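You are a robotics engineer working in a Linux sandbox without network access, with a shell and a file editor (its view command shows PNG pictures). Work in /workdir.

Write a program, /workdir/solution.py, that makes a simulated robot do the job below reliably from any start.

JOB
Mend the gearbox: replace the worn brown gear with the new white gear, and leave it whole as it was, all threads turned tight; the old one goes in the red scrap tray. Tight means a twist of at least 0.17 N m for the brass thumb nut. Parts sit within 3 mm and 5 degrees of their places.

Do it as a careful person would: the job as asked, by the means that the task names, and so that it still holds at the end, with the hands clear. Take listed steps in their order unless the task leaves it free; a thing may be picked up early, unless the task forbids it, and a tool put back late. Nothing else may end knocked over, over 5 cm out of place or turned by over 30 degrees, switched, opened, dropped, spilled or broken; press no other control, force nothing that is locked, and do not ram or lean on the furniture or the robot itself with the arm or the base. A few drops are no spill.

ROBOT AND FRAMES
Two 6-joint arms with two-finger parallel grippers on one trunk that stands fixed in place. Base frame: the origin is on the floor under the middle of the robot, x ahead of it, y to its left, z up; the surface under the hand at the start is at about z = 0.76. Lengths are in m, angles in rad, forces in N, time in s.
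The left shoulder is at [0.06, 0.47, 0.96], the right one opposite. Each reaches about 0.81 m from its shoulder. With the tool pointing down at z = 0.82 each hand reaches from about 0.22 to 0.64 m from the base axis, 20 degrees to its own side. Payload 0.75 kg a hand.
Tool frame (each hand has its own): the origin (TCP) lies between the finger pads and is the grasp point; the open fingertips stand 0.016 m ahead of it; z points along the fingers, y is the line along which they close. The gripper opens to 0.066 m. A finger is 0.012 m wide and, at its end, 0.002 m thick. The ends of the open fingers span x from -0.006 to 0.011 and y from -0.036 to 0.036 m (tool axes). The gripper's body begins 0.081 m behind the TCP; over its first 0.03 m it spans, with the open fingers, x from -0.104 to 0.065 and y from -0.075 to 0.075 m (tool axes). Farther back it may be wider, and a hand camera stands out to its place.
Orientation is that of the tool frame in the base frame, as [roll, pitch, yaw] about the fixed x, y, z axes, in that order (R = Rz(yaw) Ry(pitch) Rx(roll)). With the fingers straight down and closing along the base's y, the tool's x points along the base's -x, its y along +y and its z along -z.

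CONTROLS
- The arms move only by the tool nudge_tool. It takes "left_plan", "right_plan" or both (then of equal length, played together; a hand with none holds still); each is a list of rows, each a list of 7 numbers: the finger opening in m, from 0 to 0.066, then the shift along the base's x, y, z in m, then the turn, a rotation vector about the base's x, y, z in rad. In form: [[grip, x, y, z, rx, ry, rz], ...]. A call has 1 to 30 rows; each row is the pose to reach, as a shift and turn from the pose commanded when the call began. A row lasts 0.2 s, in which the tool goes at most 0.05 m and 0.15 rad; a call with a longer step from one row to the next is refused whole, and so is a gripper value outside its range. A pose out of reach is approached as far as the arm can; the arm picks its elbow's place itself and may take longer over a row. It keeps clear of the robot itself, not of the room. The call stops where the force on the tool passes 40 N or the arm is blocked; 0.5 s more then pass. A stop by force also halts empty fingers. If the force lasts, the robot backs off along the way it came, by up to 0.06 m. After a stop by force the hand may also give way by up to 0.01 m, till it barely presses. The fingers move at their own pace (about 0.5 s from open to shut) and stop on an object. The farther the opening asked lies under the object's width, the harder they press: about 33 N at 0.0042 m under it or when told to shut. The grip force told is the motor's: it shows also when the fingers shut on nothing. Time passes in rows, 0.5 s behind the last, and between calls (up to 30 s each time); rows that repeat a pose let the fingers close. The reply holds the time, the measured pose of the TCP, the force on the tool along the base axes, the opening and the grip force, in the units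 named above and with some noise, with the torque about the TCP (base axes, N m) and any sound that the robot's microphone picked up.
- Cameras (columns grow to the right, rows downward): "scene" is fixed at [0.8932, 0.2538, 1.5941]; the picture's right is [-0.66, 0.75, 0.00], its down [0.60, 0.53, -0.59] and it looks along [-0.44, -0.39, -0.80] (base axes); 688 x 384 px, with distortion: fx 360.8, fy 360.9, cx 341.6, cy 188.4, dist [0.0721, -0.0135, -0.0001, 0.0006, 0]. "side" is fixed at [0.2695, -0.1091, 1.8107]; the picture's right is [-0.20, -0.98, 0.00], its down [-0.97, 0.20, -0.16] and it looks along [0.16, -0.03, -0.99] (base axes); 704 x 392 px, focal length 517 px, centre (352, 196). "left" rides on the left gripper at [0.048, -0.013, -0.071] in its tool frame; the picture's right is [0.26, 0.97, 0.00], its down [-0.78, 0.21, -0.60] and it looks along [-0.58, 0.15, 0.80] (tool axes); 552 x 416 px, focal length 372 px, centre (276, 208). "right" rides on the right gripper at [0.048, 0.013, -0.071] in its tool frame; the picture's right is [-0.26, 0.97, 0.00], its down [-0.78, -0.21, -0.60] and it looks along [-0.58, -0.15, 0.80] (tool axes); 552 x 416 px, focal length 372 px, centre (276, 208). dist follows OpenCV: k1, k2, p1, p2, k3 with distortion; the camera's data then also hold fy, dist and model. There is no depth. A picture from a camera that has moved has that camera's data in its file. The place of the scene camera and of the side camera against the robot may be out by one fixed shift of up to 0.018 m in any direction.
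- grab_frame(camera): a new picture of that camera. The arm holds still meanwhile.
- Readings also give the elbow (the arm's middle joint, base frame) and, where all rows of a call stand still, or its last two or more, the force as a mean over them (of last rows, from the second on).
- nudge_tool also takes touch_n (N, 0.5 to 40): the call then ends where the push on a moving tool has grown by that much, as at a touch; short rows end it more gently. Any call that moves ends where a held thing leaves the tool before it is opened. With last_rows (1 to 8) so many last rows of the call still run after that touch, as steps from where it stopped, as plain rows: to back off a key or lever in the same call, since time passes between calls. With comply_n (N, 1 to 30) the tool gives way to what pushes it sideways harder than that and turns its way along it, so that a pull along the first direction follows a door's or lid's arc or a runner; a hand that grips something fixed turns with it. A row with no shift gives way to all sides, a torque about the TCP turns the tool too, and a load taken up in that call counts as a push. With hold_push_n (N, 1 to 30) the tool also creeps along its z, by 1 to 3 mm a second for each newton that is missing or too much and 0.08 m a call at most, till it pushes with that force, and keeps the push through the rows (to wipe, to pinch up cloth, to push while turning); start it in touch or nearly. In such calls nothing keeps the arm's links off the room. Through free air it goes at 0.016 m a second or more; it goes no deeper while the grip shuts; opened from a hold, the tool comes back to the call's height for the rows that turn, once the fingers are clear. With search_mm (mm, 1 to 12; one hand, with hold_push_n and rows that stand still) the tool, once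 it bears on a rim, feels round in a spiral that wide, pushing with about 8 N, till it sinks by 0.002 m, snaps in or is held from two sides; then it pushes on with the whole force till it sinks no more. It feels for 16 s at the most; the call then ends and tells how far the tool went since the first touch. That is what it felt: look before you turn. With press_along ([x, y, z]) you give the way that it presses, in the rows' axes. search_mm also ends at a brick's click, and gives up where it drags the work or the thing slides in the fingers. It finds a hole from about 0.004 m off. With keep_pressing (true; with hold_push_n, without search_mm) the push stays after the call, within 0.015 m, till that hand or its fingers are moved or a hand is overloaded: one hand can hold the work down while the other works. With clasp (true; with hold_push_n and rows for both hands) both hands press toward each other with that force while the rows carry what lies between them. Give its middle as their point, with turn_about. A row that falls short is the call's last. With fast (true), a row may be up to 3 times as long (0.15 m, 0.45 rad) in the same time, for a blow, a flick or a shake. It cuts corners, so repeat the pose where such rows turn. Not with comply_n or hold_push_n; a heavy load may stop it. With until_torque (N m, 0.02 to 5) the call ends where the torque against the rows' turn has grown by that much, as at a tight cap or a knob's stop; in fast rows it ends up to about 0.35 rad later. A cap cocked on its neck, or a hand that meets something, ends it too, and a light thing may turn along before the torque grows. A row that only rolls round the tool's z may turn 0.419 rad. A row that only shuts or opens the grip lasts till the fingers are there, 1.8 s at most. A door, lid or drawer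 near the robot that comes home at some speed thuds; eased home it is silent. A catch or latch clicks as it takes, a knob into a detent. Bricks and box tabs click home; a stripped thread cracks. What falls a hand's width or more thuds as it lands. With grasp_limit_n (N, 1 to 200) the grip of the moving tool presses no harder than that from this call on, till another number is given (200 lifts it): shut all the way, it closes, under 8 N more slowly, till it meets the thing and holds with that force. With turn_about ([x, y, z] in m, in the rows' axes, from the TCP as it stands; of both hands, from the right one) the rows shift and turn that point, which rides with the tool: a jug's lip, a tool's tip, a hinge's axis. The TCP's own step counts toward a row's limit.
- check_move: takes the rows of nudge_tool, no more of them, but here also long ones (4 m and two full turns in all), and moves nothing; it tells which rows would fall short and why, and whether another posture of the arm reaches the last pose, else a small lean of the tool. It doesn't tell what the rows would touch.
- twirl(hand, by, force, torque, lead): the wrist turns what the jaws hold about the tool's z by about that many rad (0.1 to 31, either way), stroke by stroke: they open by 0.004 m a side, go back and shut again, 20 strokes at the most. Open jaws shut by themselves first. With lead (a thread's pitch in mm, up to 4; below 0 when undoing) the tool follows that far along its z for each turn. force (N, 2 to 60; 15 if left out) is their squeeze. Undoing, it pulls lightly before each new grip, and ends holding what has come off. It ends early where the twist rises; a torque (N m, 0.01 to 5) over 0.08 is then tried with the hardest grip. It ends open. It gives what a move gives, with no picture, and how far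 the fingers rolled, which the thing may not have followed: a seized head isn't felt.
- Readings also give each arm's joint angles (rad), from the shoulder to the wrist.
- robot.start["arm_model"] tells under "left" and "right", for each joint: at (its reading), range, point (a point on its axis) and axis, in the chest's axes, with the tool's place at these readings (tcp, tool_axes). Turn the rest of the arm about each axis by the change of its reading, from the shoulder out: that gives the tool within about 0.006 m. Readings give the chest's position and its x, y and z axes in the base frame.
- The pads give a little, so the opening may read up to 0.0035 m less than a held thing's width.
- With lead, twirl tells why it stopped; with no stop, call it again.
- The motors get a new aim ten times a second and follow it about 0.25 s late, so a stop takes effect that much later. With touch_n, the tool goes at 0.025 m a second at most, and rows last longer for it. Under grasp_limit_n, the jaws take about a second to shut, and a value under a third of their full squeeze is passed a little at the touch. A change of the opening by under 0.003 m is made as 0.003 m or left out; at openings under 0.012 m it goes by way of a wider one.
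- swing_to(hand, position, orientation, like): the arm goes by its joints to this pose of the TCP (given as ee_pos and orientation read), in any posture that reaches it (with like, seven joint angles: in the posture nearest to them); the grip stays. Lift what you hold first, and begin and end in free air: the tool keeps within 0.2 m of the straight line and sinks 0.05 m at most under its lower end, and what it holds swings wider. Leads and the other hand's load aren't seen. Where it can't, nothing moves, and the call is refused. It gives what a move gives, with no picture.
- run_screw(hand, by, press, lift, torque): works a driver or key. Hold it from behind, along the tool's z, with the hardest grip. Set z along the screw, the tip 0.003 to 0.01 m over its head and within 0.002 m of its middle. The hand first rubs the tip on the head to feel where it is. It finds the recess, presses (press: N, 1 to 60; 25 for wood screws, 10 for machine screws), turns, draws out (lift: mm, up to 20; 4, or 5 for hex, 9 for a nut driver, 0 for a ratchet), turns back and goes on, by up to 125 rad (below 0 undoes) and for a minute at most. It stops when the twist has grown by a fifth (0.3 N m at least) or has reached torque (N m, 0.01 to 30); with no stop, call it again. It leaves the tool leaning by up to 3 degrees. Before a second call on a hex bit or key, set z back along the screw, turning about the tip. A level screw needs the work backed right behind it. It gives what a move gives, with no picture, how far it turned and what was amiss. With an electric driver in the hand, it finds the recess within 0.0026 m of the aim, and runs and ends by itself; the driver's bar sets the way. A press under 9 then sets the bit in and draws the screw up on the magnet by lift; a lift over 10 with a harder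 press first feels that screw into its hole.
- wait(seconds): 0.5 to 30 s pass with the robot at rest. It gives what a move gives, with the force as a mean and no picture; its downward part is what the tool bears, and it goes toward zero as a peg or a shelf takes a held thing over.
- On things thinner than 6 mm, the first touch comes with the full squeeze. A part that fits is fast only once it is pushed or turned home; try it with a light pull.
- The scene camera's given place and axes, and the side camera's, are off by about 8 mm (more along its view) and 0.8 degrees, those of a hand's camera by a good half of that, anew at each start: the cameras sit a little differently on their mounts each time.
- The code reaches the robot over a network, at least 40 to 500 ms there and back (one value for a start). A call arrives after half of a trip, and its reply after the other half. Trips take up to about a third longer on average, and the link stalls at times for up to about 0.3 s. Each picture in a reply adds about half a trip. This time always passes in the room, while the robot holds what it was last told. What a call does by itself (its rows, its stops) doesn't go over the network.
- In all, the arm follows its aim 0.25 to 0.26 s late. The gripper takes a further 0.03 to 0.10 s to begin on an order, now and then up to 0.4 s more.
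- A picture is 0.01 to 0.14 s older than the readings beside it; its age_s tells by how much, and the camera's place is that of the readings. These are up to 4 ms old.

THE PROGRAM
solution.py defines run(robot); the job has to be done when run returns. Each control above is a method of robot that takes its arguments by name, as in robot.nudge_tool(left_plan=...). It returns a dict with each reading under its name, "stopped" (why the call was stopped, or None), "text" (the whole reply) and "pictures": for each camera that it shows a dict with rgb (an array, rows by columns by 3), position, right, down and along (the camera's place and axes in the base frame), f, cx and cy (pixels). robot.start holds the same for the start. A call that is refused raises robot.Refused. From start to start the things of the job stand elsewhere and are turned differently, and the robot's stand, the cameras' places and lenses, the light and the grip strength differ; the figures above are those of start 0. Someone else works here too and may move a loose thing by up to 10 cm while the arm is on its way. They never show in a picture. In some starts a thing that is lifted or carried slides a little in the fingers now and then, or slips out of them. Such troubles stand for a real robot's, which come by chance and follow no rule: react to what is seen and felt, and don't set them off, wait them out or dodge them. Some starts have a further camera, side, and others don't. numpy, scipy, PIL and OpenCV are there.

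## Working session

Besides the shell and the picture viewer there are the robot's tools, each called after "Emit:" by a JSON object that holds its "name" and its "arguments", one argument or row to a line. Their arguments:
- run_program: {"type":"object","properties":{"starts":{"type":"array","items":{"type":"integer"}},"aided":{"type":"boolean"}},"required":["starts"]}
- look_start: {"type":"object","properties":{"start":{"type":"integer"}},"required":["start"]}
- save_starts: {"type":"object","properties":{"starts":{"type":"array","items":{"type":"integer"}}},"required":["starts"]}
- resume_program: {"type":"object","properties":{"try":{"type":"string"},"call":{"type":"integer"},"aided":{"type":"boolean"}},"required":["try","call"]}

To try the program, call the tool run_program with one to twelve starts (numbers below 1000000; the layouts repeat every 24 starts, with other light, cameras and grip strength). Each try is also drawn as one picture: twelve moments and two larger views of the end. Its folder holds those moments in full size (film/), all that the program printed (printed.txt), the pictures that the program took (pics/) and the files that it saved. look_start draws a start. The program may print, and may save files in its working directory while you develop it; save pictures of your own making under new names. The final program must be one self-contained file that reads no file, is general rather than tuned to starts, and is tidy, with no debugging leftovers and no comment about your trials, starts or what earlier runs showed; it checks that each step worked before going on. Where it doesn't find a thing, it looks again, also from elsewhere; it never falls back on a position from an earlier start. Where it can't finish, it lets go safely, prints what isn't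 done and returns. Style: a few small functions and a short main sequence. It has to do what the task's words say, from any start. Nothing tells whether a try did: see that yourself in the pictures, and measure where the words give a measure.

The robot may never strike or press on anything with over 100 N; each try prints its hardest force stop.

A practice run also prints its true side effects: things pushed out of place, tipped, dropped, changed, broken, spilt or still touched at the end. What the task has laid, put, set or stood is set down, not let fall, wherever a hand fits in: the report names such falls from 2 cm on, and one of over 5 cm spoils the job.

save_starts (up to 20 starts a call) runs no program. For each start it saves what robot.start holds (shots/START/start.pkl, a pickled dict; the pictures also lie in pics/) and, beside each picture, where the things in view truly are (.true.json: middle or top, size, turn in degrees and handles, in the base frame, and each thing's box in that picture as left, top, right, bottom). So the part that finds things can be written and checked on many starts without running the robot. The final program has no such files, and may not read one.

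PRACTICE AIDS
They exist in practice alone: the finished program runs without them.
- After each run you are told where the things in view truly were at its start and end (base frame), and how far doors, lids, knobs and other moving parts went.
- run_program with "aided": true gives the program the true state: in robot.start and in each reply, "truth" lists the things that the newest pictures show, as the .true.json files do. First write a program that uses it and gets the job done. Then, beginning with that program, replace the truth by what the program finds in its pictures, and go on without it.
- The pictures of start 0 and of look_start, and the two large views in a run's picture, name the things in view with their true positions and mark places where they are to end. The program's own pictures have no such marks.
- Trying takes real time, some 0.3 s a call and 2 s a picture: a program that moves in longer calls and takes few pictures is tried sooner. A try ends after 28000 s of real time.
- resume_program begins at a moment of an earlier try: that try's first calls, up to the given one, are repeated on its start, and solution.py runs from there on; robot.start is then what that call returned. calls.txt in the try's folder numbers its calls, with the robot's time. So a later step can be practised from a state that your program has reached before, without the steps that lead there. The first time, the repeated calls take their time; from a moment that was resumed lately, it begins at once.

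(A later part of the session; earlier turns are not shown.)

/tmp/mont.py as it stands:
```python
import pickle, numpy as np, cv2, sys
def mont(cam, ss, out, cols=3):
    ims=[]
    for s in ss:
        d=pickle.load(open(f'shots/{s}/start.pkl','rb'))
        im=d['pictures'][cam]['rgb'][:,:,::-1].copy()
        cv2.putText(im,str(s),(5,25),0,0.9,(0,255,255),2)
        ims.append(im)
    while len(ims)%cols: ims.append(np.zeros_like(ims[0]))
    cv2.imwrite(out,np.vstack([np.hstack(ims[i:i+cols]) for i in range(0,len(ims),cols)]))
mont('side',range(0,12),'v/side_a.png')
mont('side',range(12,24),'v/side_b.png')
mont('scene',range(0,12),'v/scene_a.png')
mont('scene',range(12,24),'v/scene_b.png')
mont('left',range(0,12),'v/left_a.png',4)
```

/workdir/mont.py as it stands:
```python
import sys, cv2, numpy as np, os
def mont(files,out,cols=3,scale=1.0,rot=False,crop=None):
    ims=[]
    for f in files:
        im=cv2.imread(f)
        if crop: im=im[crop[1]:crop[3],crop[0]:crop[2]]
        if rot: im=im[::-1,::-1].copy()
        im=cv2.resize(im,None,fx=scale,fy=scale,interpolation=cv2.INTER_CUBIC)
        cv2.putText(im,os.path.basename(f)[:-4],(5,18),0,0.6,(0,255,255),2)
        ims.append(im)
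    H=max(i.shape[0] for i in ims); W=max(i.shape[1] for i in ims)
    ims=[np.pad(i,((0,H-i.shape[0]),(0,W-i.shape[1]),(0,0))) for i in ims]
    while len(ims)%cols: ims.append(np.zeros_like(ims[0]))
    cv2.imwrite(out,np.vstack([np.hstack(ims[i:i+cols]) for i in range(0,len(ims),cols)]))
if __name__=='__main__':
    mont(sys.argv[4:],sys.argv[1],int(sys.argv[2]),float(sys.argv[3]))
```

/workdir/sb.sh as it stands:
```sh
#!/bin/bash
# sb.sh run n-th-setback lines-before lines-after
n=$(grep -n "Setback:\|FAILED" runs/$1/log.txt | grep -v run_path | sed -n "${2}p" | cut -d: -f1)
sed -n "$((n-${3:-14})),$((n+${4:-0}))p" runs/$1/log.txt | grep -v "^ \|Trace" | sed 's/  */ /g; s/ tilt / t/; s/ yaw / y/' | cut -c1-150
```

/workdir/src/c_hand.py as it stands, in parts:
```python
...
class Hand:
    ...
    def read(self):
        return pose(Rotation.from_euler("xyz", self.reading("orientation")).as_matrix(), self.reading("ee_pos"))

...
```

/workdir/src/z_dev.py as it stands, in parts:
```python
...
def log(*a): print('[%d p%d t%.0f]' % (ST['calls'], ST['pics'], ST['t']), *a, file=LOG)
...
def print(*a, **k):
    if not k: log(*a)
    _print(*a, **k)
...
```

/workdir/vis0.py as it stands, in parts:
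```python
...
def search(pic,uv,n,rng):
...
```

View /workdir/v/a.png

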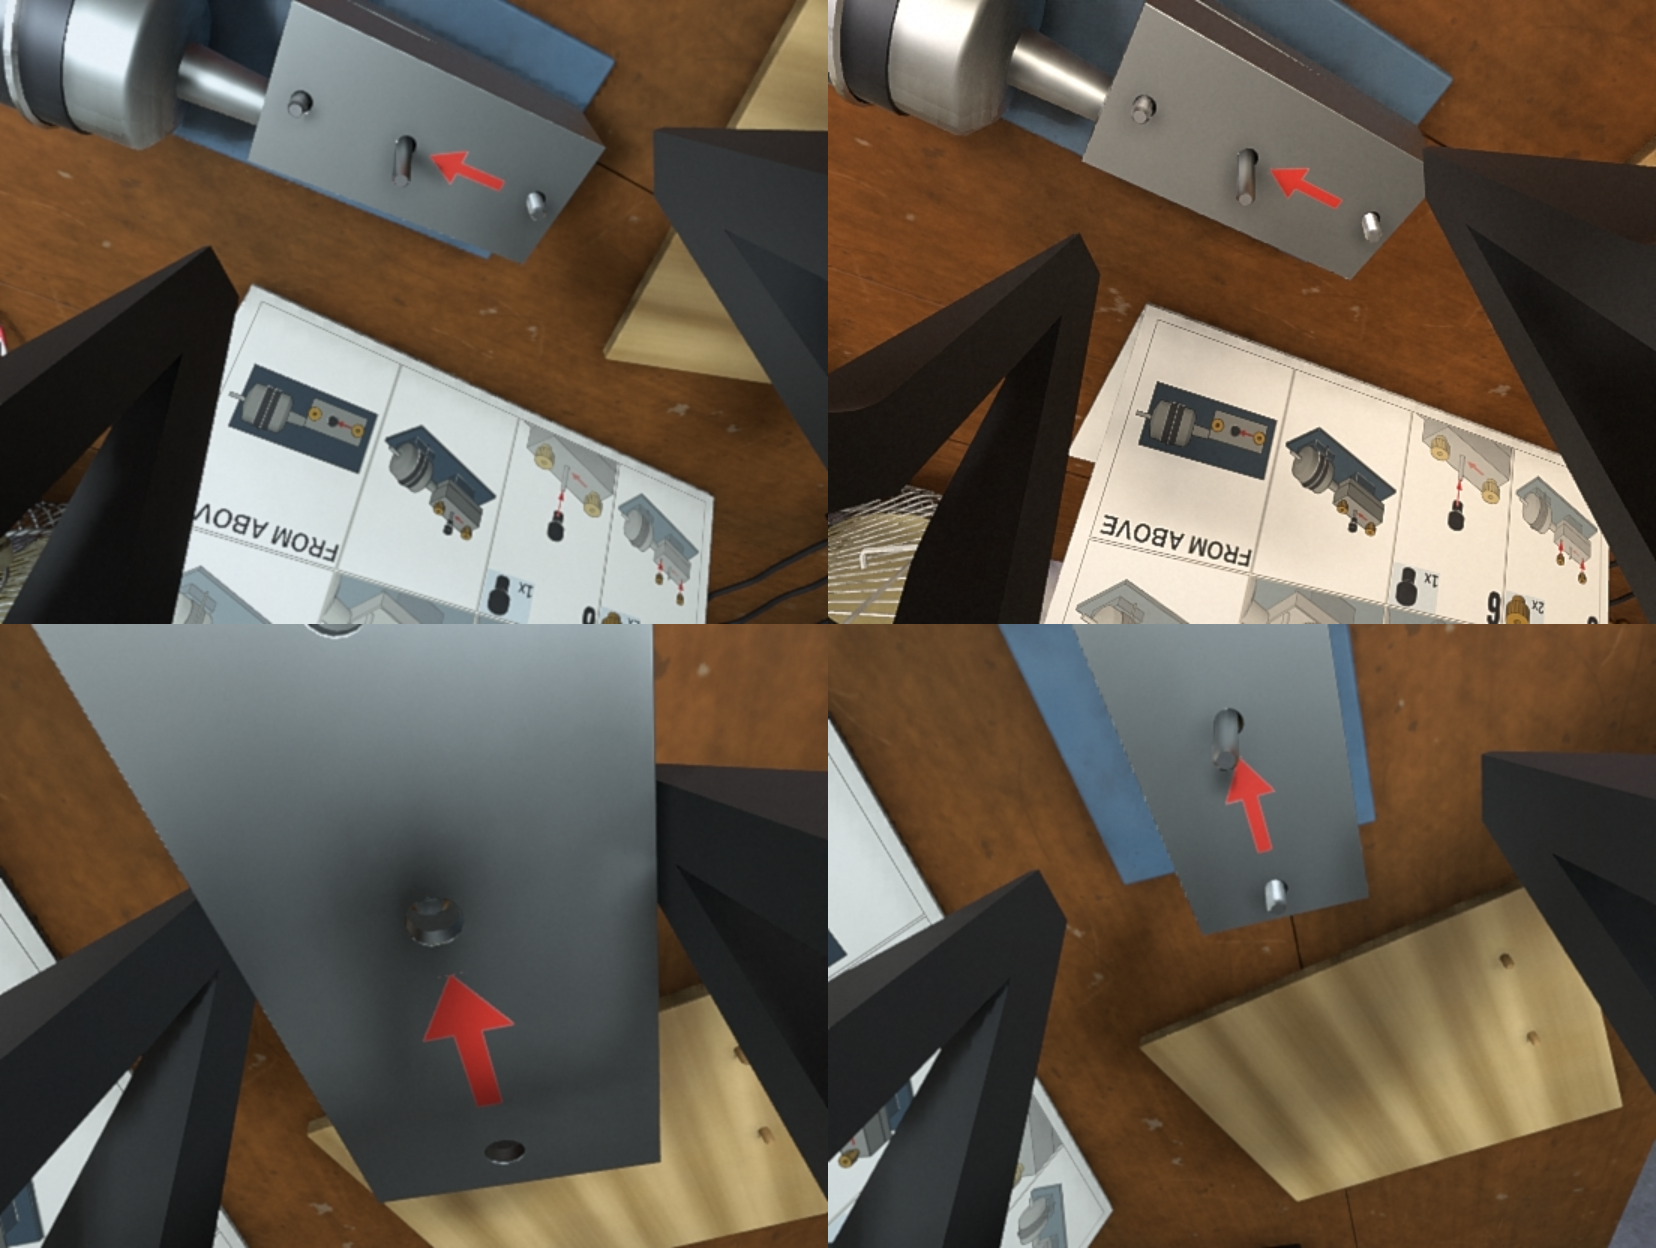

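```bash
cd /workdir && ./sb.sh 025_start21 1 78 14 | grep -v "fit NUT\|track box" | cut -c1-135
```

```text
[417 p130 t814] settle miss [-1.1 0.5 -1. ] r G [-46.6 -0.4 59.2] z[-10.1 10.8] F[-3.6 -5.1 1.2] w23.2
[418 p131 t814] hold [ 9.19 0.46 31.42] t[-15.18 0.05]
[419 p131 t817] settle miss [ 0.4 -0.4 -2.4] r G [-45.6 1.1 45.8] z[-10.4 11.2] F[-2.5 -3.5 1.1] w23.2
[420 p132 t817] hold [ 9.13 0.44 31.5 ] t[-15.05 0.1 ]
[421 p132 t821] settle miss [0.2 0.6 3.4] r G [-46.5 1. 51.7] z[-10.4 11.2] F[0.4 0.4 2.3] w23.2
[422 p133 t821] hold [ 9.14 0.48 31.43] t[-14.97 0.15]
[423 p133 t825] settle miss [-0.6 0.8 0.2] r G [-46.9 0.3 48.4] z[-10.6 10.7] F[-0.6 0.1 2.3] w23.2
[424 p134 t825] hold [ 9.08 0.45 31.54] t[-14.91 0.19]
[425 p134 t828] settle miss [ 0.2 -1. -0.4] r G [-44.9 0.9 47.9] z[-9.9 10.9] F[1.1 1.6 3.2] w23.2
[426 p135 t828] hold [ 9.03 0.41 31.58] t[-14.84 0.22]
[427 p135 t832] settle miss [-0.5 0.2 0.2] r G [-46.2 0.3 48.6] z[-10.3 10.6] F[3.3 2.6 3.4] w23.2
[428 p136 t832] hold [ 8.99 0.4 31.65] t[-14.8 0.26]
[429 p136 t836] line miss [2.1 2. 7.1] r G [-47.7 3. 45. ] z[-10.9 11.4] F[4.1 4.1 7.6] w23.2
[430 p136 t844] STOP stopped in row 2 (right hand): it sank and bears again, or is held from two sides; the commanded pose is now the m
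[430 p136 t844] send {'hold_push_n': 5, 'search_mm': 5} r G [-51.9 7.4 40.8] z[-11.5 11.9] F[-3.1 -2.9 -0.8] w23.2 M[ 0.03 -0.08 -0.04]
[431 p136 t847] line miss [1.5 0.5 1.2] r G [-46.3 2.3 64.1] z[-10.4 11.1] F[ 5.3 6.4 -3.1] w23.2
[432 p137 t847] hold [ 8.99 0.4 31.65] t[-14.8 0.26]
[433 p137 t850] settle miss [ 0.7 -0.8 -0.7] r G [-45.1 1.4 59.7] z[-9.9 10.6] F[-1.6 -1.9 2.4] w23.2
[434 p138 t850] hold [ 8.99 0.4 31.65] t[-14.8 0.26]
[435 p138 t854] settle miss [-3.1 1.3 -0.2] r G [-47.5 -2.2 48.2] z[-10.3 10.4] F[-0.4 -0.6 2.5] w23.2
[436 p139 t854] hold [ 8.99 0.4 31.65] t[-14.8 0.26]
[437 p139 t858] settle miss [ 0.8 -0. -0.3] r G [-45.9 1.5 48.1] z[-10.2 10.7] F[-3.1 -2.7 2.3] w23.2
[438 p140 t858] hold [ 8.99 0.4 31.65] t[-14.8 0.26]
[439 p140 t861] line miss [0.8 0.2 7.3] r G [-46. 1.5 45.2] z[-10.5 11. ] F[9.5 8.2 7.7] w23.2
[440 p140 t866] STOP stopped in row 2 (right hand): it sank and bears again, or is held from two sides; the commanded pose is now the m
[440 p140 t866] send {'hold_push_n': 5, 'search_mm': 5} r G [-50.4 5.6 38.3] z[-11.1 11.6] F[-4.1 -2.9 -0.6] w23.2 M[ 0.02 -0.09 -0.02]
[441 p140 t869] line miss [ 0.3 1.7 -0.8] r G [-47.6 1.2 62.1] z[-10.3 10.8] F[ 0.7 1.5 -5. ] w23.2
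[442 p141 t869] hold [ 8.99 0.4 31.65] t[-14.8 0.26]
[443 p141 t872] settle miss [-2.9 -0.7 -3. ] r G [-45.6 -2.2 57.4] z[-10.1 10.1] F[-1.6 -2.1 1.6] w23.2
[444 p142 t872] hold [ 8.99 0.4 31.65] t[-14.8 0.26]
[445 p142 t876] settle miss [0.3 0.5 3.4] r G [-46.4 1.1 51.8] z[-10.3 11. ] F[ 0.5 -0.1 4.3] w23.2
[446 p143 t876] hold [ 8.99 0.4 31.65] t[-14.8 0.26]
[447 p143 t880] settle miss [-0.9 0.1 -1.9] r G [-46.2 -0.1 46.5] z[-10.5 10.6] F[-1. -0.1 2.3] w23.2
[448 p144 t880] hold [ 8.99 0.4 31.65] t[-14.8 0.26]
[449 p144 t884] settle miss [ 1.2 -0.6 0.1] r G [-45.3 1.9 48.5] z[-9.9 10.6] F[-2. -2.6 1.7] w23.2
[450 p145 t884] hold [ 8.99 0.4 31.65] t[-14.8 0.26]
[451 p145 t887] settle miss [-0.1 -1.2 -4.6] r G [-44.7 0.5 43.8] z[-10.1 10.5] F[4.4 5.6 1.5] w23.2
[452 p146 t887] hold [ 8.99 0.4 31.65] t[-14.8 0.26]
[453 p146 t891] settle miss [-1. 0.6 0.2] r G [-46.7 -0.2 48.6] z[-10.1 10.8] F[6.4 7. 2.9] w23.2
[454 p147 t891] hold [ 8.99 0.4 31.65] t[-14.8 0.26]
[455 p147 t894] line miss [0.3 1.4 6.2] r G [-47.4 1.2 44.1] z[-10.2 11. ] F[3. 3.8 8.7] w23.2
[456 p147 t901] STOP stopped in row 2 (right hand): it sank and bears again, or is held from two sides; the commanded pose is now the m
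[456 p147 t901] send {'hold_push_n': 5, 'search_mm': 5} r G [-47.7 3.4 38.8] z[-10.4 11.2] F[-1.7 -2.2 1.9] w23.2 M[ 0.01 -0.05 0.02] q
[457 p147 t904] line miss [2.5 3.1 9. ] r G [-48.8 3.6 71.9] z[-10.9 11.4] F[-3. -3.5 -5.5] w23.2
[457 p147 t904] Setback: the thumb nut doesn't go on
[458 p147 t907] line miss [0.4 0.5 0.5] r G [-49.2 4. 92.4] z[-11. 11.5] F[-6.8 -6.8 -5.5] w23.2
[459 p147 t908] line miss [-0.9 -1.4 0. ] r G [-47.9 2.9 92.4] z[-10.6 11.2] F[-6.7 -7.3 -4.2] w23.2
[459 p147 t908] spot thumb nut [ 407. -362. 760.]
[461 p148 t912] hold [ 8.99 0.4 31.65] t[-14.8 0.26]
[462 p148 t916] line miss [ 0.5 -0.1 -2.7] r W [ 408.1 -362.5 791.2] z[14.3 3.9] F[-2. 0.8 3.3] w23.2
[463 p148 t918] send {'hold_push_n': 1, 'press_along': [0, 0, -1]} r W [ 408.4 -362.4 789.6] z[14.3 4. ] F[-1.9 0.5 2.4] w23.2 M[-0.05 
[464 p148 t919] grip r W [ 407.3 -363.2 789.2] z[13.9 4. ] F[-4. 0.8 2.8] w56.1 ff 0.1
[465 p148 t923] line miss [ 0.3 0.1 -0.2] r W [ 397.9 -366. 827.6] z[14.1 4. ] F[ 7.3 2. -4.9] w56.1
[466 p149 t923] track NUT 0.38 at [ 405.7 -362. 753.8] t1.3 y-120.0
[470 p151 t929] match NUT 0.09 at [462.6 -11. 846.3] t0.0 y-84.0
[470 p151 t929] ON PIN thumb nut [-0.86 0.71 2.77] 0.09
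```

```bash
cd /workdir && sed -n '/STEP 11/,$p' runs/025_start21/log.txt | grep -v "track box" | head -24 | sed 's/  */ /g' | cut -c1-130; grep -h "fit NUT" runs/025_start21/log.txt | sed -n '/p131/,$p' | awk '{printf "%s ", $6}'; cd runs/025_start21; python ../../mont.py ../../v/a.png 3 0.66 o128.jpg o129.jpg o131.jpg o136.jpg o137.jpg o149.jpg
```

```text
[405 p126 t789] STEP 11 put_on thumb nut real 1087 cpu 26
[407 p127 t794] track NUT 0.82 at [ 407.7 -363.6 758.3] tilt 0.0 yaw -120.1
[408 p127 t797] settle miss [ 0.8 -0.3 0.8] r W [ 406.2 -364.4 806.6] z[11.2 2.8] F[1.9 0.9 4.1] w45.9
[409 p128 t797] track NUT 0.77 at [ 407.3 -363.8 758.4] tilt 0.1 yaw -120.1
[410 p128 t800] line miss [ 0.8 -0. 2.1] r W [ 405.8 -364.4 786. ] z[11.1 2.8] F[1.9 0.3 3.7] w45.9
[411 p128 t802] line miss [2.4 0.4 2.1] r W [ 407.4 -364. 786. ] z[11.7 3. ] F[1.9 0.3 4.3] w45.9
[412 p128 t803] grip r W [ 407.3 -363.9 785.8] z[11.7 3.1] F[-0.2 0.3 5.3] w23.2 ff 33.6
[413 p129 t803] fit NUT 0.71 at [ 406.5 -363.8 759. ] tilt 0.0 yaw -120.1
[413 p129 t803] hold [ 6.35 0.38 26.03] tilt [-12.11 -0.09]
[414 p129 t806] line miss [2.2 0.6 1. ] r W [ 409.5 -363.3 806.7] z[11.9 3.1] F[-1.6 -0.7 -7.6] w23.2
[416 p130 t810] fit NUT 0.78 at [464.9 -16.2 900. ] tilt 2.7 yaw -86.8
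[416 p130 t810] hold [ 9.23 0.51 31.43] tilt [-15.28 -0.05]
[417 p130 t814] settle miss [-1.1 0.5 -1. ] r G [-46.6 -0.4 59.2] z[-10.1 10.8] F[-3.6 -5.1 1.2] w23.2
[418 p131 t814] fit NUT 0.79 at [460.7 -12. 870.4] tilt 0.5 yaw -85.8
[418 p131 t814] hold [ 9.19 0.46 31.42] tilt [-15.18 0.05]
[419 p131 t817] settle miss [ 0.4 -0.4 -2.4] r G [-45.6 1.1 45.8] z[-10.4 11.2] F[-2.5 -3.5 1.1] w23.2
[420 p132 t817] fit NUT 0.77 at [462.4 -12.5 856.6] tilt 0.3 yaw -86.1
[420 p132 t817] hold [ 9.13 0.44 31.5 ] tilt [-15.05 0.1 ]
[421 p132 t821] settle miss [0.2 0.6 3.4] r G [-46.5 1. 51.7] z[-10.4 11.2] F[0.4 0.4 2.3] w23.2
[422 p133 t821] fit NUT 0.79 at [462.2 -11.6 862.4] tilt 0.3 yaw -86.8
[422 p133 t821] hold [ 9.14 0.48 31.43] tilt [-14.97 0.15]
[423 p133 t825] settle miss [-0.6 0.8 0.2] r G [-46.9 0.3 48.4] z[-10.6 10.7] F[-0.6 0.1 2.3] w23.2
[424 p134 t825] fit NUT 0.78 at [461.1 -11.1 859.2] tilt 0.3 yaw -86.2
[424 p134 t825] hold [ 9.08 0.45 31.54] tilt [-14.91 0.19]
0.79 0.77 0.79 0.78 0.75 0.74 0.27 0.30 0.22 0.25 0.33 0.34 0.36 0.30 0.29 0.27 0.29 0.26 
```

View /workdir/v/a.png

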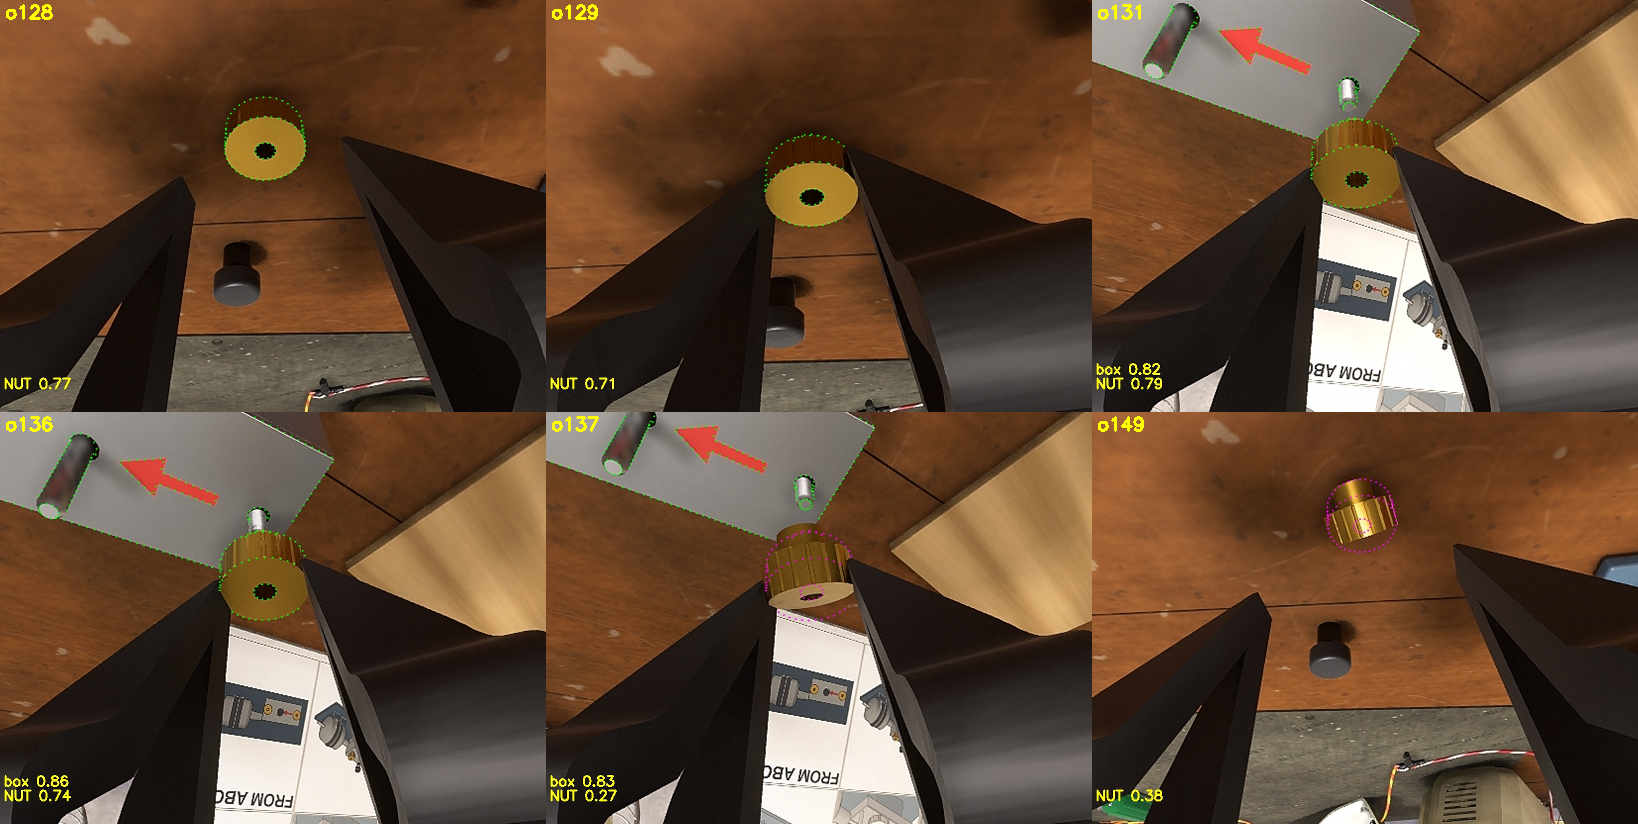

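```bash
cd /workdir && cat > /tmp/th.py <<'E'
import re,glob
for run in sorted(glob.glob('runs/02[35]_*')):
    L=open(run+'/log.txt').read().split('\n'); out=''; step=None; holds=[]
    for l in L:
        m=re.search(r'STEP (\d+) (\w+) ?([a-z ]*?) real',l)
        if m:
            step=int(m[1]); prev=None
            if 8<=step<=13: out+=' | %s:'%m[3][:3]
        m=re.search(r'hold \[(.*?)\] tilt \[(.*?)\]',l)
        if m:
            h=[float(x) for x in (m[1]+' '+m[2]).split()]
            if prev and (abs(h[2]-prev[2])>2 or abs(h[0]-prev[0])>2.5 or abs(h[3]-prev[3])>4): out+=' slide%d(%.0f,%.0f,%.0f°)'%(step,h[0]-prev[0],h[2]-prev[2],h[3]-prev[3])
            prev=h
        if ' grip ' in l: prev=None
        if 'search_mm' in l: out+='S'
        if 'Setback:' in l and l.startswith('['): out+='!'
    print(run[5:8]+run[14:],out)
E
python /tmp/th.py; ./sb.sh 025_start19 1 60 14 | grep "line\|send\|hold\|Setb\|fit NUT" | awk '!/hold/ || $0!=p {print} /hold/{p=$0}' | cut -c1-130 | grep -v "fit NUT 0.[789]" | uniq -f3 | head -40
```

```text
02310  slide1(2,4,0°) | new: | col: slide9(-3,1,-3°) | cov:S | thu: | thu:S | kno:
0233  | new: | col: | cov: | thu:! | thu: | kno:!
0234  slide5(-0,3,1°) | new: | col: | cov:!!! | thu:SS | thu:S | kno:
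0235  | new: | col: | cov:SSSS!!SSSS! slide10(3,-3,-0°)S | thu:S! | thu: | kno:
0236  | new: | col: | cov:S | thu:S | thu: | kno:S
0237  slide5(0,3,0°) | new: | col: | cov: | thu: | thu: | kno:
0238 ! slide6(4,2,-0°) | new: | col: | cov: slide10(2,3,-4°) | thu:S | thu:S | kno:!
0239 ! | new:! | col: | cov: | thu:S | thu:!
02511  | new: | col: slide9(-3,0,0°) | cov:!
02512  | new: | col: | cov:! | thu:S | thu: | kno:
02513  | new: | col: | cov:! | thu:SS | thu: | kno:
02514  | new: | col:! | cov:! | thu:S | thu: | kno:
02515  | new:! | col:S | cov: | thu: | thu: | kno:
02516  | new: | col: slide9(-3,1,-0°) | cov:! | thu: | thu: | kno:
02517  | new: | col: | cov: | thu: | thu: | kno:
02519  slide5(0,3,1°) | new: | col: | cov: slide10(1,4,-0°) | thu:SS slide11(1,-3,-7°)S!!S | thu:S | kno:
02520  | new: | col: | cov:! | thu:S | thu: | kno:
02521  | new:S | col: | cov: | thu: slide11(3,5,-3°)SSS!
02522  | new: | col: | cov: | thu: | thu: | kno:
02523  | new: | col:S | cov:! | thu: | thu: | kno:
[405 p127 t777] hold [ 2.3 -0.37 24.39] t[-3.56 0.02]
[407 p128 t781] hold [ 2.24 -0.38 24.43] t[-3.45 0.05]
[409 p129 t784] hold [ 2.17 -0.35 24.53] t[-3.37 0.06]
[411 p130 t788] hold [ 2.12 -0.37 24.55] t[-3.28 0.09]
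[413 p131 t791] hold [ 2.13 -0.38 24.52] t[-3.23 0.12]
[415 p132 t794] hold [ 2.08 -0.38 24.57] t[-3.15 0.15]
[416 p132 t798] line miss [ 4. -3.7 13.5] l G [-42.2 4.8 43.2] z[2.7 4.2] F[ 3.5 -2.4 16.1] w23.5
[417 p132 t815] send {'hold_push_n': 5, 'search_mm': 5} l G [-44.5 -1. 38.7] z[1.5 3.8] F[-2.7 8.5 8.6] w23.1 M[-0.22 -0.19 0.09] 
[418 p132 t817] line miss [ -8.1 -13.7 0.4] l G [-32.1 -7.2 55.1] z[1.9 2.2] F[-0.6 0.9 -5.5] w23.1
[419 p133 t817] fit NUT 0.64 at [476.6 184.4 867.1] t7.3 y-94.0
[419 p133 t817] hold [ 2.65 -0.37 21.83] t[-10.11 0.15]
[421 p134 t821] fit NUT 0.62 at [483.1 200.8 865.5] t0.5 y-92.7
[421 p134 t821] hold [ 2.74 -0.3 21.79] t[-10.22 0.15]
[423 p135 t824] fit NUT 0.62 at [485.2 198.9 857.7] t0.2 y-92.8
[423 p135 t824] hold [ 2.75 -0.34 21.76] t[-10.34 0.15]
[425 p136 t828] fit NUT 0.61 at [483.6 196.9 857.9] t0.2 y-92.3
[425 p136 t828] hold [ 2.79 -0.36 21.74] t[-10.45 0.16]
[427 p137 t831] fit NUT 0.63 at [485.9 195.8 856.1] t0.3 y-92.9
[427 p137 t831] hold [ 2.8 -0.35 21.75] t[-10.56 0.17]
[429 p138 t834] fit NUT 0.59 at [483.8 197.7 855.1] t0.4 y-92.4
[429 p138 t834] hold [ 2.81 -0.38 21.73] t[-10.7 0.17]
[431 p139 t837] fit NUT 0.68 at [486.1 198.1 856. ] t0.2 y-92.6
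[431 p139 t837] hold [ 2.81 -0.38 21.76] t[-10.86 0.17]
[433 p140 t841] fit NUT 0.68 at [484.7 198.3 855.8] t0.3 y-92.5
[433 p140 t841] hold [ 2.89 -0.39 21.68] t[-11. 0.17]
[434 p140 t844] line miss [-1.2 0.2 6.6] l G [-47.2 -2.1 33.4] z[5.5 9. ] F[-0.1 0. 12.3] w23.1
[435 p140 t861] send {'hold_push_n': 5, 'search_mm': 5} l G [-47.5 -3. 32.9] z[ 7.5 11.8] F[ 14.5 -12.5 7.4] w23.1 M[0.06 0.18 0.1
[436 p140 t864] line miss [ -7.4 5.5 -12.3] l G [-52.5 -8.4 39.5] z[4.4 7.3] F[-4.4 2.2 -2.5] w23.1
[436 p140 t864] Setback: the thumb nut doesn't go on
[437 p140 t866] line miss [ 1.3 0.2 -0.2] l G [-52.7 -7.1 59.3] z[4.3 7.3] F[ 0. -1.5 -5.7] w23.1
[438 p140 t869] line miss [ 1.2 -1. -0.9] l G [-51.8 -6. 95.9] z[4.3 7.2] F[ 0.5 0.1 -6.5] w23.1
[440 p141 t872] hold [ 2.91 -0.39 21.14] t[-11.15 0.17]
[441 p141 t876] line miss [-1.6 0.6 -1.7] l W [335.8 227.7 780.6] z[ 7.8 -7.6] F[-3.5 5.1 2.3] w23.1
[442 p141 t878] send {'hold_push_n': 1, 'press_along': [0, 0, -1]} l W [336. 227.6 780.1] z[ 7.7 -7.5] F[-3.6 4.6 2.3] w23.1 M[ 0.
[444 p141 t883] line miss [-1.2 -1.4 -0.1] l W [328.7 230.7 818.6] z[ 7.2 -7.8] F[ 4.8 -4.4 -4.1] w56.3
```

```bash
cd /workdir; ls; wc -l src/*.py; cat src/a_geometry.py
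```

```text
build.py
core.py
exp.py
lg.sh
lib2.py
log.txt
mont.py
mv.py
old
pics
plot.py
runs
sb.sh
shots
solution.py
src
start0
tools.py
v
vis0.py
  207 src/a_geometry.py
  140 src/b_view.py
  228 src/c_hand.py
  280 src/d_find.py
  496 src/e_job.py
  114 src/z_dev.py
 1465 total
"""Swaps the gearbox's worn gear for the new one and puts the gearbox together again.

Things are found by fitting their edges to the hand cameras' pictures. Poses are 4x4 matrices in
the base frame; shapes are written in mm. The gearbox's frame lies on top of its cover, with x
toward the motor. A part's frame lies at the foot of its bore.
"""
import cv2
import numpy as np
from numpy.linalg import inv, norm
from scipy.optimize import least_squares
from scipy.spatial import ConvexHull
from scipy.spatial.transform import Rotation

MM = 0.001
TABLE = 0.76
CARRY = 0.935  # height of the tool at which a held part clears the gearbox


class Unfinished(Exception):
    """A step could not be done."""


class Setback(Exception):
    """A step went wrong and is worth another go."""


# ---------------------------------------------------------------- poses

def pose(rotation=np.eye(3), place=(0, 0, 0)):
    result = np.eye(4)
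    result[:3, :3], result[:3, 3] = rotation, place
    return result


def shift(x=0.0, y=0.0, z=0.0):
    return pose(place=(x, y, z))


def turn(x=0.0, y=0.0, z=0.0):
    return pose(Rotation.from_rotvec([x, y, z]).as_matrix())


def twist(vector):
    return shift(*vector[:3]) @ turn(*vector[3:])


def untwist(frame):
    return np.r_[frame[:3, 3], Rotation.from_matrix(frame[:3, :3]).as_rotvec()]


def apply(frame, points):
    return np.asarray(points) @ frame[:3, :3].T + frame[:3, 3]


def gap(start, end):
    """Shift and rotation vector, along the base's axes, from one pose to another."""
    return np.r_[end[:3, 3] - start[:3, 3], untwist(end @ inv(start))[3:]]


def heading(frame):
    return np.arctan2(frame[1, 0], frame[0, 0])


def tilt(frame):
    return np.arccos(np.clip(frame[2, 2], -1, 1))


def level(frame):
    return shift(*frame[:3, 3]) @ turn(z=heading(frame))


def at_height(frame, z):
    return shift(z=z - frame[2, 3]) @ frame


def wrap(angle):
    return (angle + np.pi) % (2 * np.pi) - np.pi


DOWN = turn(y=np.pi)
ROUND = np.arange(24) * np.pi / 12


# ---------------------------------------------------------------- shapes

def segment(a, b, step=2.0):
    """Points along a straight edge, each followed by the edge's direction."""
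    a, b = np.array(a, float), np.array(b, float)
    count = max(1, int(norm(b - a) / step))
    points = a + np.outer((np.arange(count) + 0.5) / count, b - a)
    return np.hstack([points * MM, np.tile((b - a) / norm(b - a), (count, 1))])


def contour(corners, z, step=2.0):
    return np.vstack([segment((*corners[i - 1], z), (*corners[i], z), step) for i in range(len(corners))])


def oblong(x0, x1, y0, y1):
    return [(x0, y0), (x1, y0), (x1, y1), (x0, y1)]


def circle(radius, x=0.0, count=16):
    return [(x + radius * np.cos(a), radius * np.sin(a)) for a in np.arange(count) * 2 * np.pi / count]


def ring(radius, z, x=0.0):
    count = max(12, int(radius * 3.2))
    return contour(circle(radius / np.cos(np.pi / count), x, count), z, 100)


def solid(points, grow=-0.4):
    """The planes that bound the convex hull of some points."""
    planes = np.unique(ConvexHull(np.array(points) * MM).equations.round(6), axis=0)
    return planes - [0, 0, 0, grow * MM]


def prism(corners, z0, z1):
    return solid([(*corner, z) for corner in corners for z in (z0, z1)])


def hidden(eye, points, solids):
    result = np.zeros(len(points), bool)
    for planes in solids:
        rate = (points - eye) @ planes[:, :3].T + 1e-12
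        crossing = -(planes[:, :3] @ eye + planes[:, 3]) / rate
        enter = np.where(rate < 0, crossing, -np.inf).max(1)
        leave = np.where(rate > 0, crossing, np.inf).min(1)
        result |= (enter < leave) & (enter < 1) & (leave > 0)
    return result


class Shape:
    """Sharp edges, upright cylinders (x, radius, z0, z1), the solids that can hide them, and rounded
    rims (x, radius, z), of which only the far half makes an edge."""

    def __init__(self, edges=(), posts=(), solids=(), rims=()):
        self.edges, self.posts, self.solids, self.rims = list(edges), list(posts), list(solids), list(rims)

    def __add__(self, other):
        return Shape(self.edges + other.edges, self.posts + other.posts, self.solids + other.solids,
                     self.rims + other.rims)

    def moved(self, x, z):
        return Shape([edge + [x * MM, 0, z * MM, 0, 0, 0] for edge in self.edges],
                     [(at + x, radius, z0 + z, z1 + z) for at, radius, z0, z1 in self.posts],
                     [planes @ shift(-x * MM, 0, -z * MM) for planes in self.solids],
                     [(at + x, radius, top + z) for at, radius, top in self.rims])

    def outline(self, eye):
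        """The edges that show from a point of view."""
        edges = list(self.edges)
        for x, radius, z0, z1 in self.posts:
            way = eye[:2] / MM - [x, 0]
            spread = np.arccos(min(1, radius / (norm(way) + 1e-9)))
            for angle in np.arctan2(way[1], way[0]) + np.array([spread, -spread]):
                flank = x + radius * np.cos(angle), radius * np.sin(angle)
                edges.append(segment((*flank, z0), (*flank, z1)))
        for x, radius, z in self.rims:
            rim = ring(radius, z, x)
            edges.append(rim[(rim[:, :2] - [x * MM, 0]) @ (eye[:2] - [x * MM, 0]) < 0])
        edges = np.vstack(edges)
        return edges[~hidden(eye, edges[:, :3], self.solids)]


def drum(radius, z0, z1):
    return Shape([ring(radius, z0), ring(radius, z1)], [(0, radius, z0, z1)], [prism(circle(radius), z0, z1)])


def pin(x, radius, top):
    return Shape([ring(2, top, x)], [(x, radius, -37, top - 2)], [prism(circle(radius, x), -40, top - 1)])


def finger_edges(width):
    lines = [((0.5, -0.07, 17.2), (8, 0.08, 17.5), 0.9), ((10, 4.13, 12), (19.1, 24.9, -35), 1.7),
             ((-2.78, 0.46, 12), (-20, 5.2, -35), 1.7)]
    return Shape([segment(*[(x, side * (width / MM / 2 + y), z) for x, y, z in (a, b)], step)
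                  for a, b, step in lines for side in (1, -1)])


def finger_solids(width):
    cuts = (17.5, (0, 8.5), 1.5), (12, (-3, 10.2), 4.2), (-55, (-28, 23), 34)
    return [solid([(x, side * (width / MM / 2 + y), z) for z, xs, thick in cuts for x in xs for y in (0, thick)], 0.5)
            for side in (1, -1)]


TEETH = [(radius * np.cos(angle), radius * np.sin(angle)) for k in range(28)
         for radius, angle in zip((16, 17.95, 17.95, 16), (k + np.array([-0.4, -0.16, 0.16, 0.4])) * np.pi / 14)]
ARROW = [(-38.8, 1.94), (-20.8, 1.94), (-20.8, 6.7), (-9.2, 0), (-20.8, -6.7), (-20.8, -1.94), (-38.8, -1.94)]
LID = oblong(-65.6, 49.6, -28.05, 28.05)
CASE = oblong(-57.6, 57.6, -28.05, 28.05)
PLATE = oblong(-75.4, 186, -44.3, 75.8)

GEAR = drum(8, 9, 21) + Shape([ring(3.16, 21), contour(TEETH, 9)], solids=[prism(circle(15.5), 0, 9)])
COLLAR = drum(10, 0, 12) + Shape([ring(3.3, 12)])
NUT = drum(6, 0, 9) + drum(12.45, 9, 19.2) + Shape([ring(3.07, 19.2)])
KNOB = Shape([ring(6.7, 0), ring(10.65, 16.2)], [(0, 6.7, 0, 15), (0, 10.7, 16.5, 24.5)],
             [prism(circle(6.7), 0, 17), prism(circle(10.7), 16.2, 25)], [(0, 10.6, 25.1)])
COVER = Shape([contour(LID, 30, 2.3), contour(ARROW, 30.5)] + [ring(3.55, 30, x) for x in (-54, 0, 38)],
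              solids=[prism(LID, 0, 30)])
FRAME = (Shape([contour(PLATE, -79, 4.2), contour(CASE, -42, 3.8)],
               solids=[prism(CASE, -42, -38), prism(oblong(88, 200, -30, 60), -79, 30),
                       prism(oblong(57, 90, 8, 32), -46, -22)])
         + pin(8, 3, 30) + pin(46, 2.85, 12) + pin(-46, 2.85, 12))
RIM = Shape([contour(oblong(-57.5, 57.5, -28, 28), -30, 2.3), contour(oblong(-55.5, 55.5, -26, 26), -30, 2.3),
             ring(2.3, -29, -21.3)],
            solids=[prism(oblong(-57.5, 57.5, y - 1, y + 1), -42, -30) for y in (-27, 27)]
            + [prism(oblong(x - 1, x + 1, -28, 28), -42, -30) for x in (-56.5, 56.5)])
```

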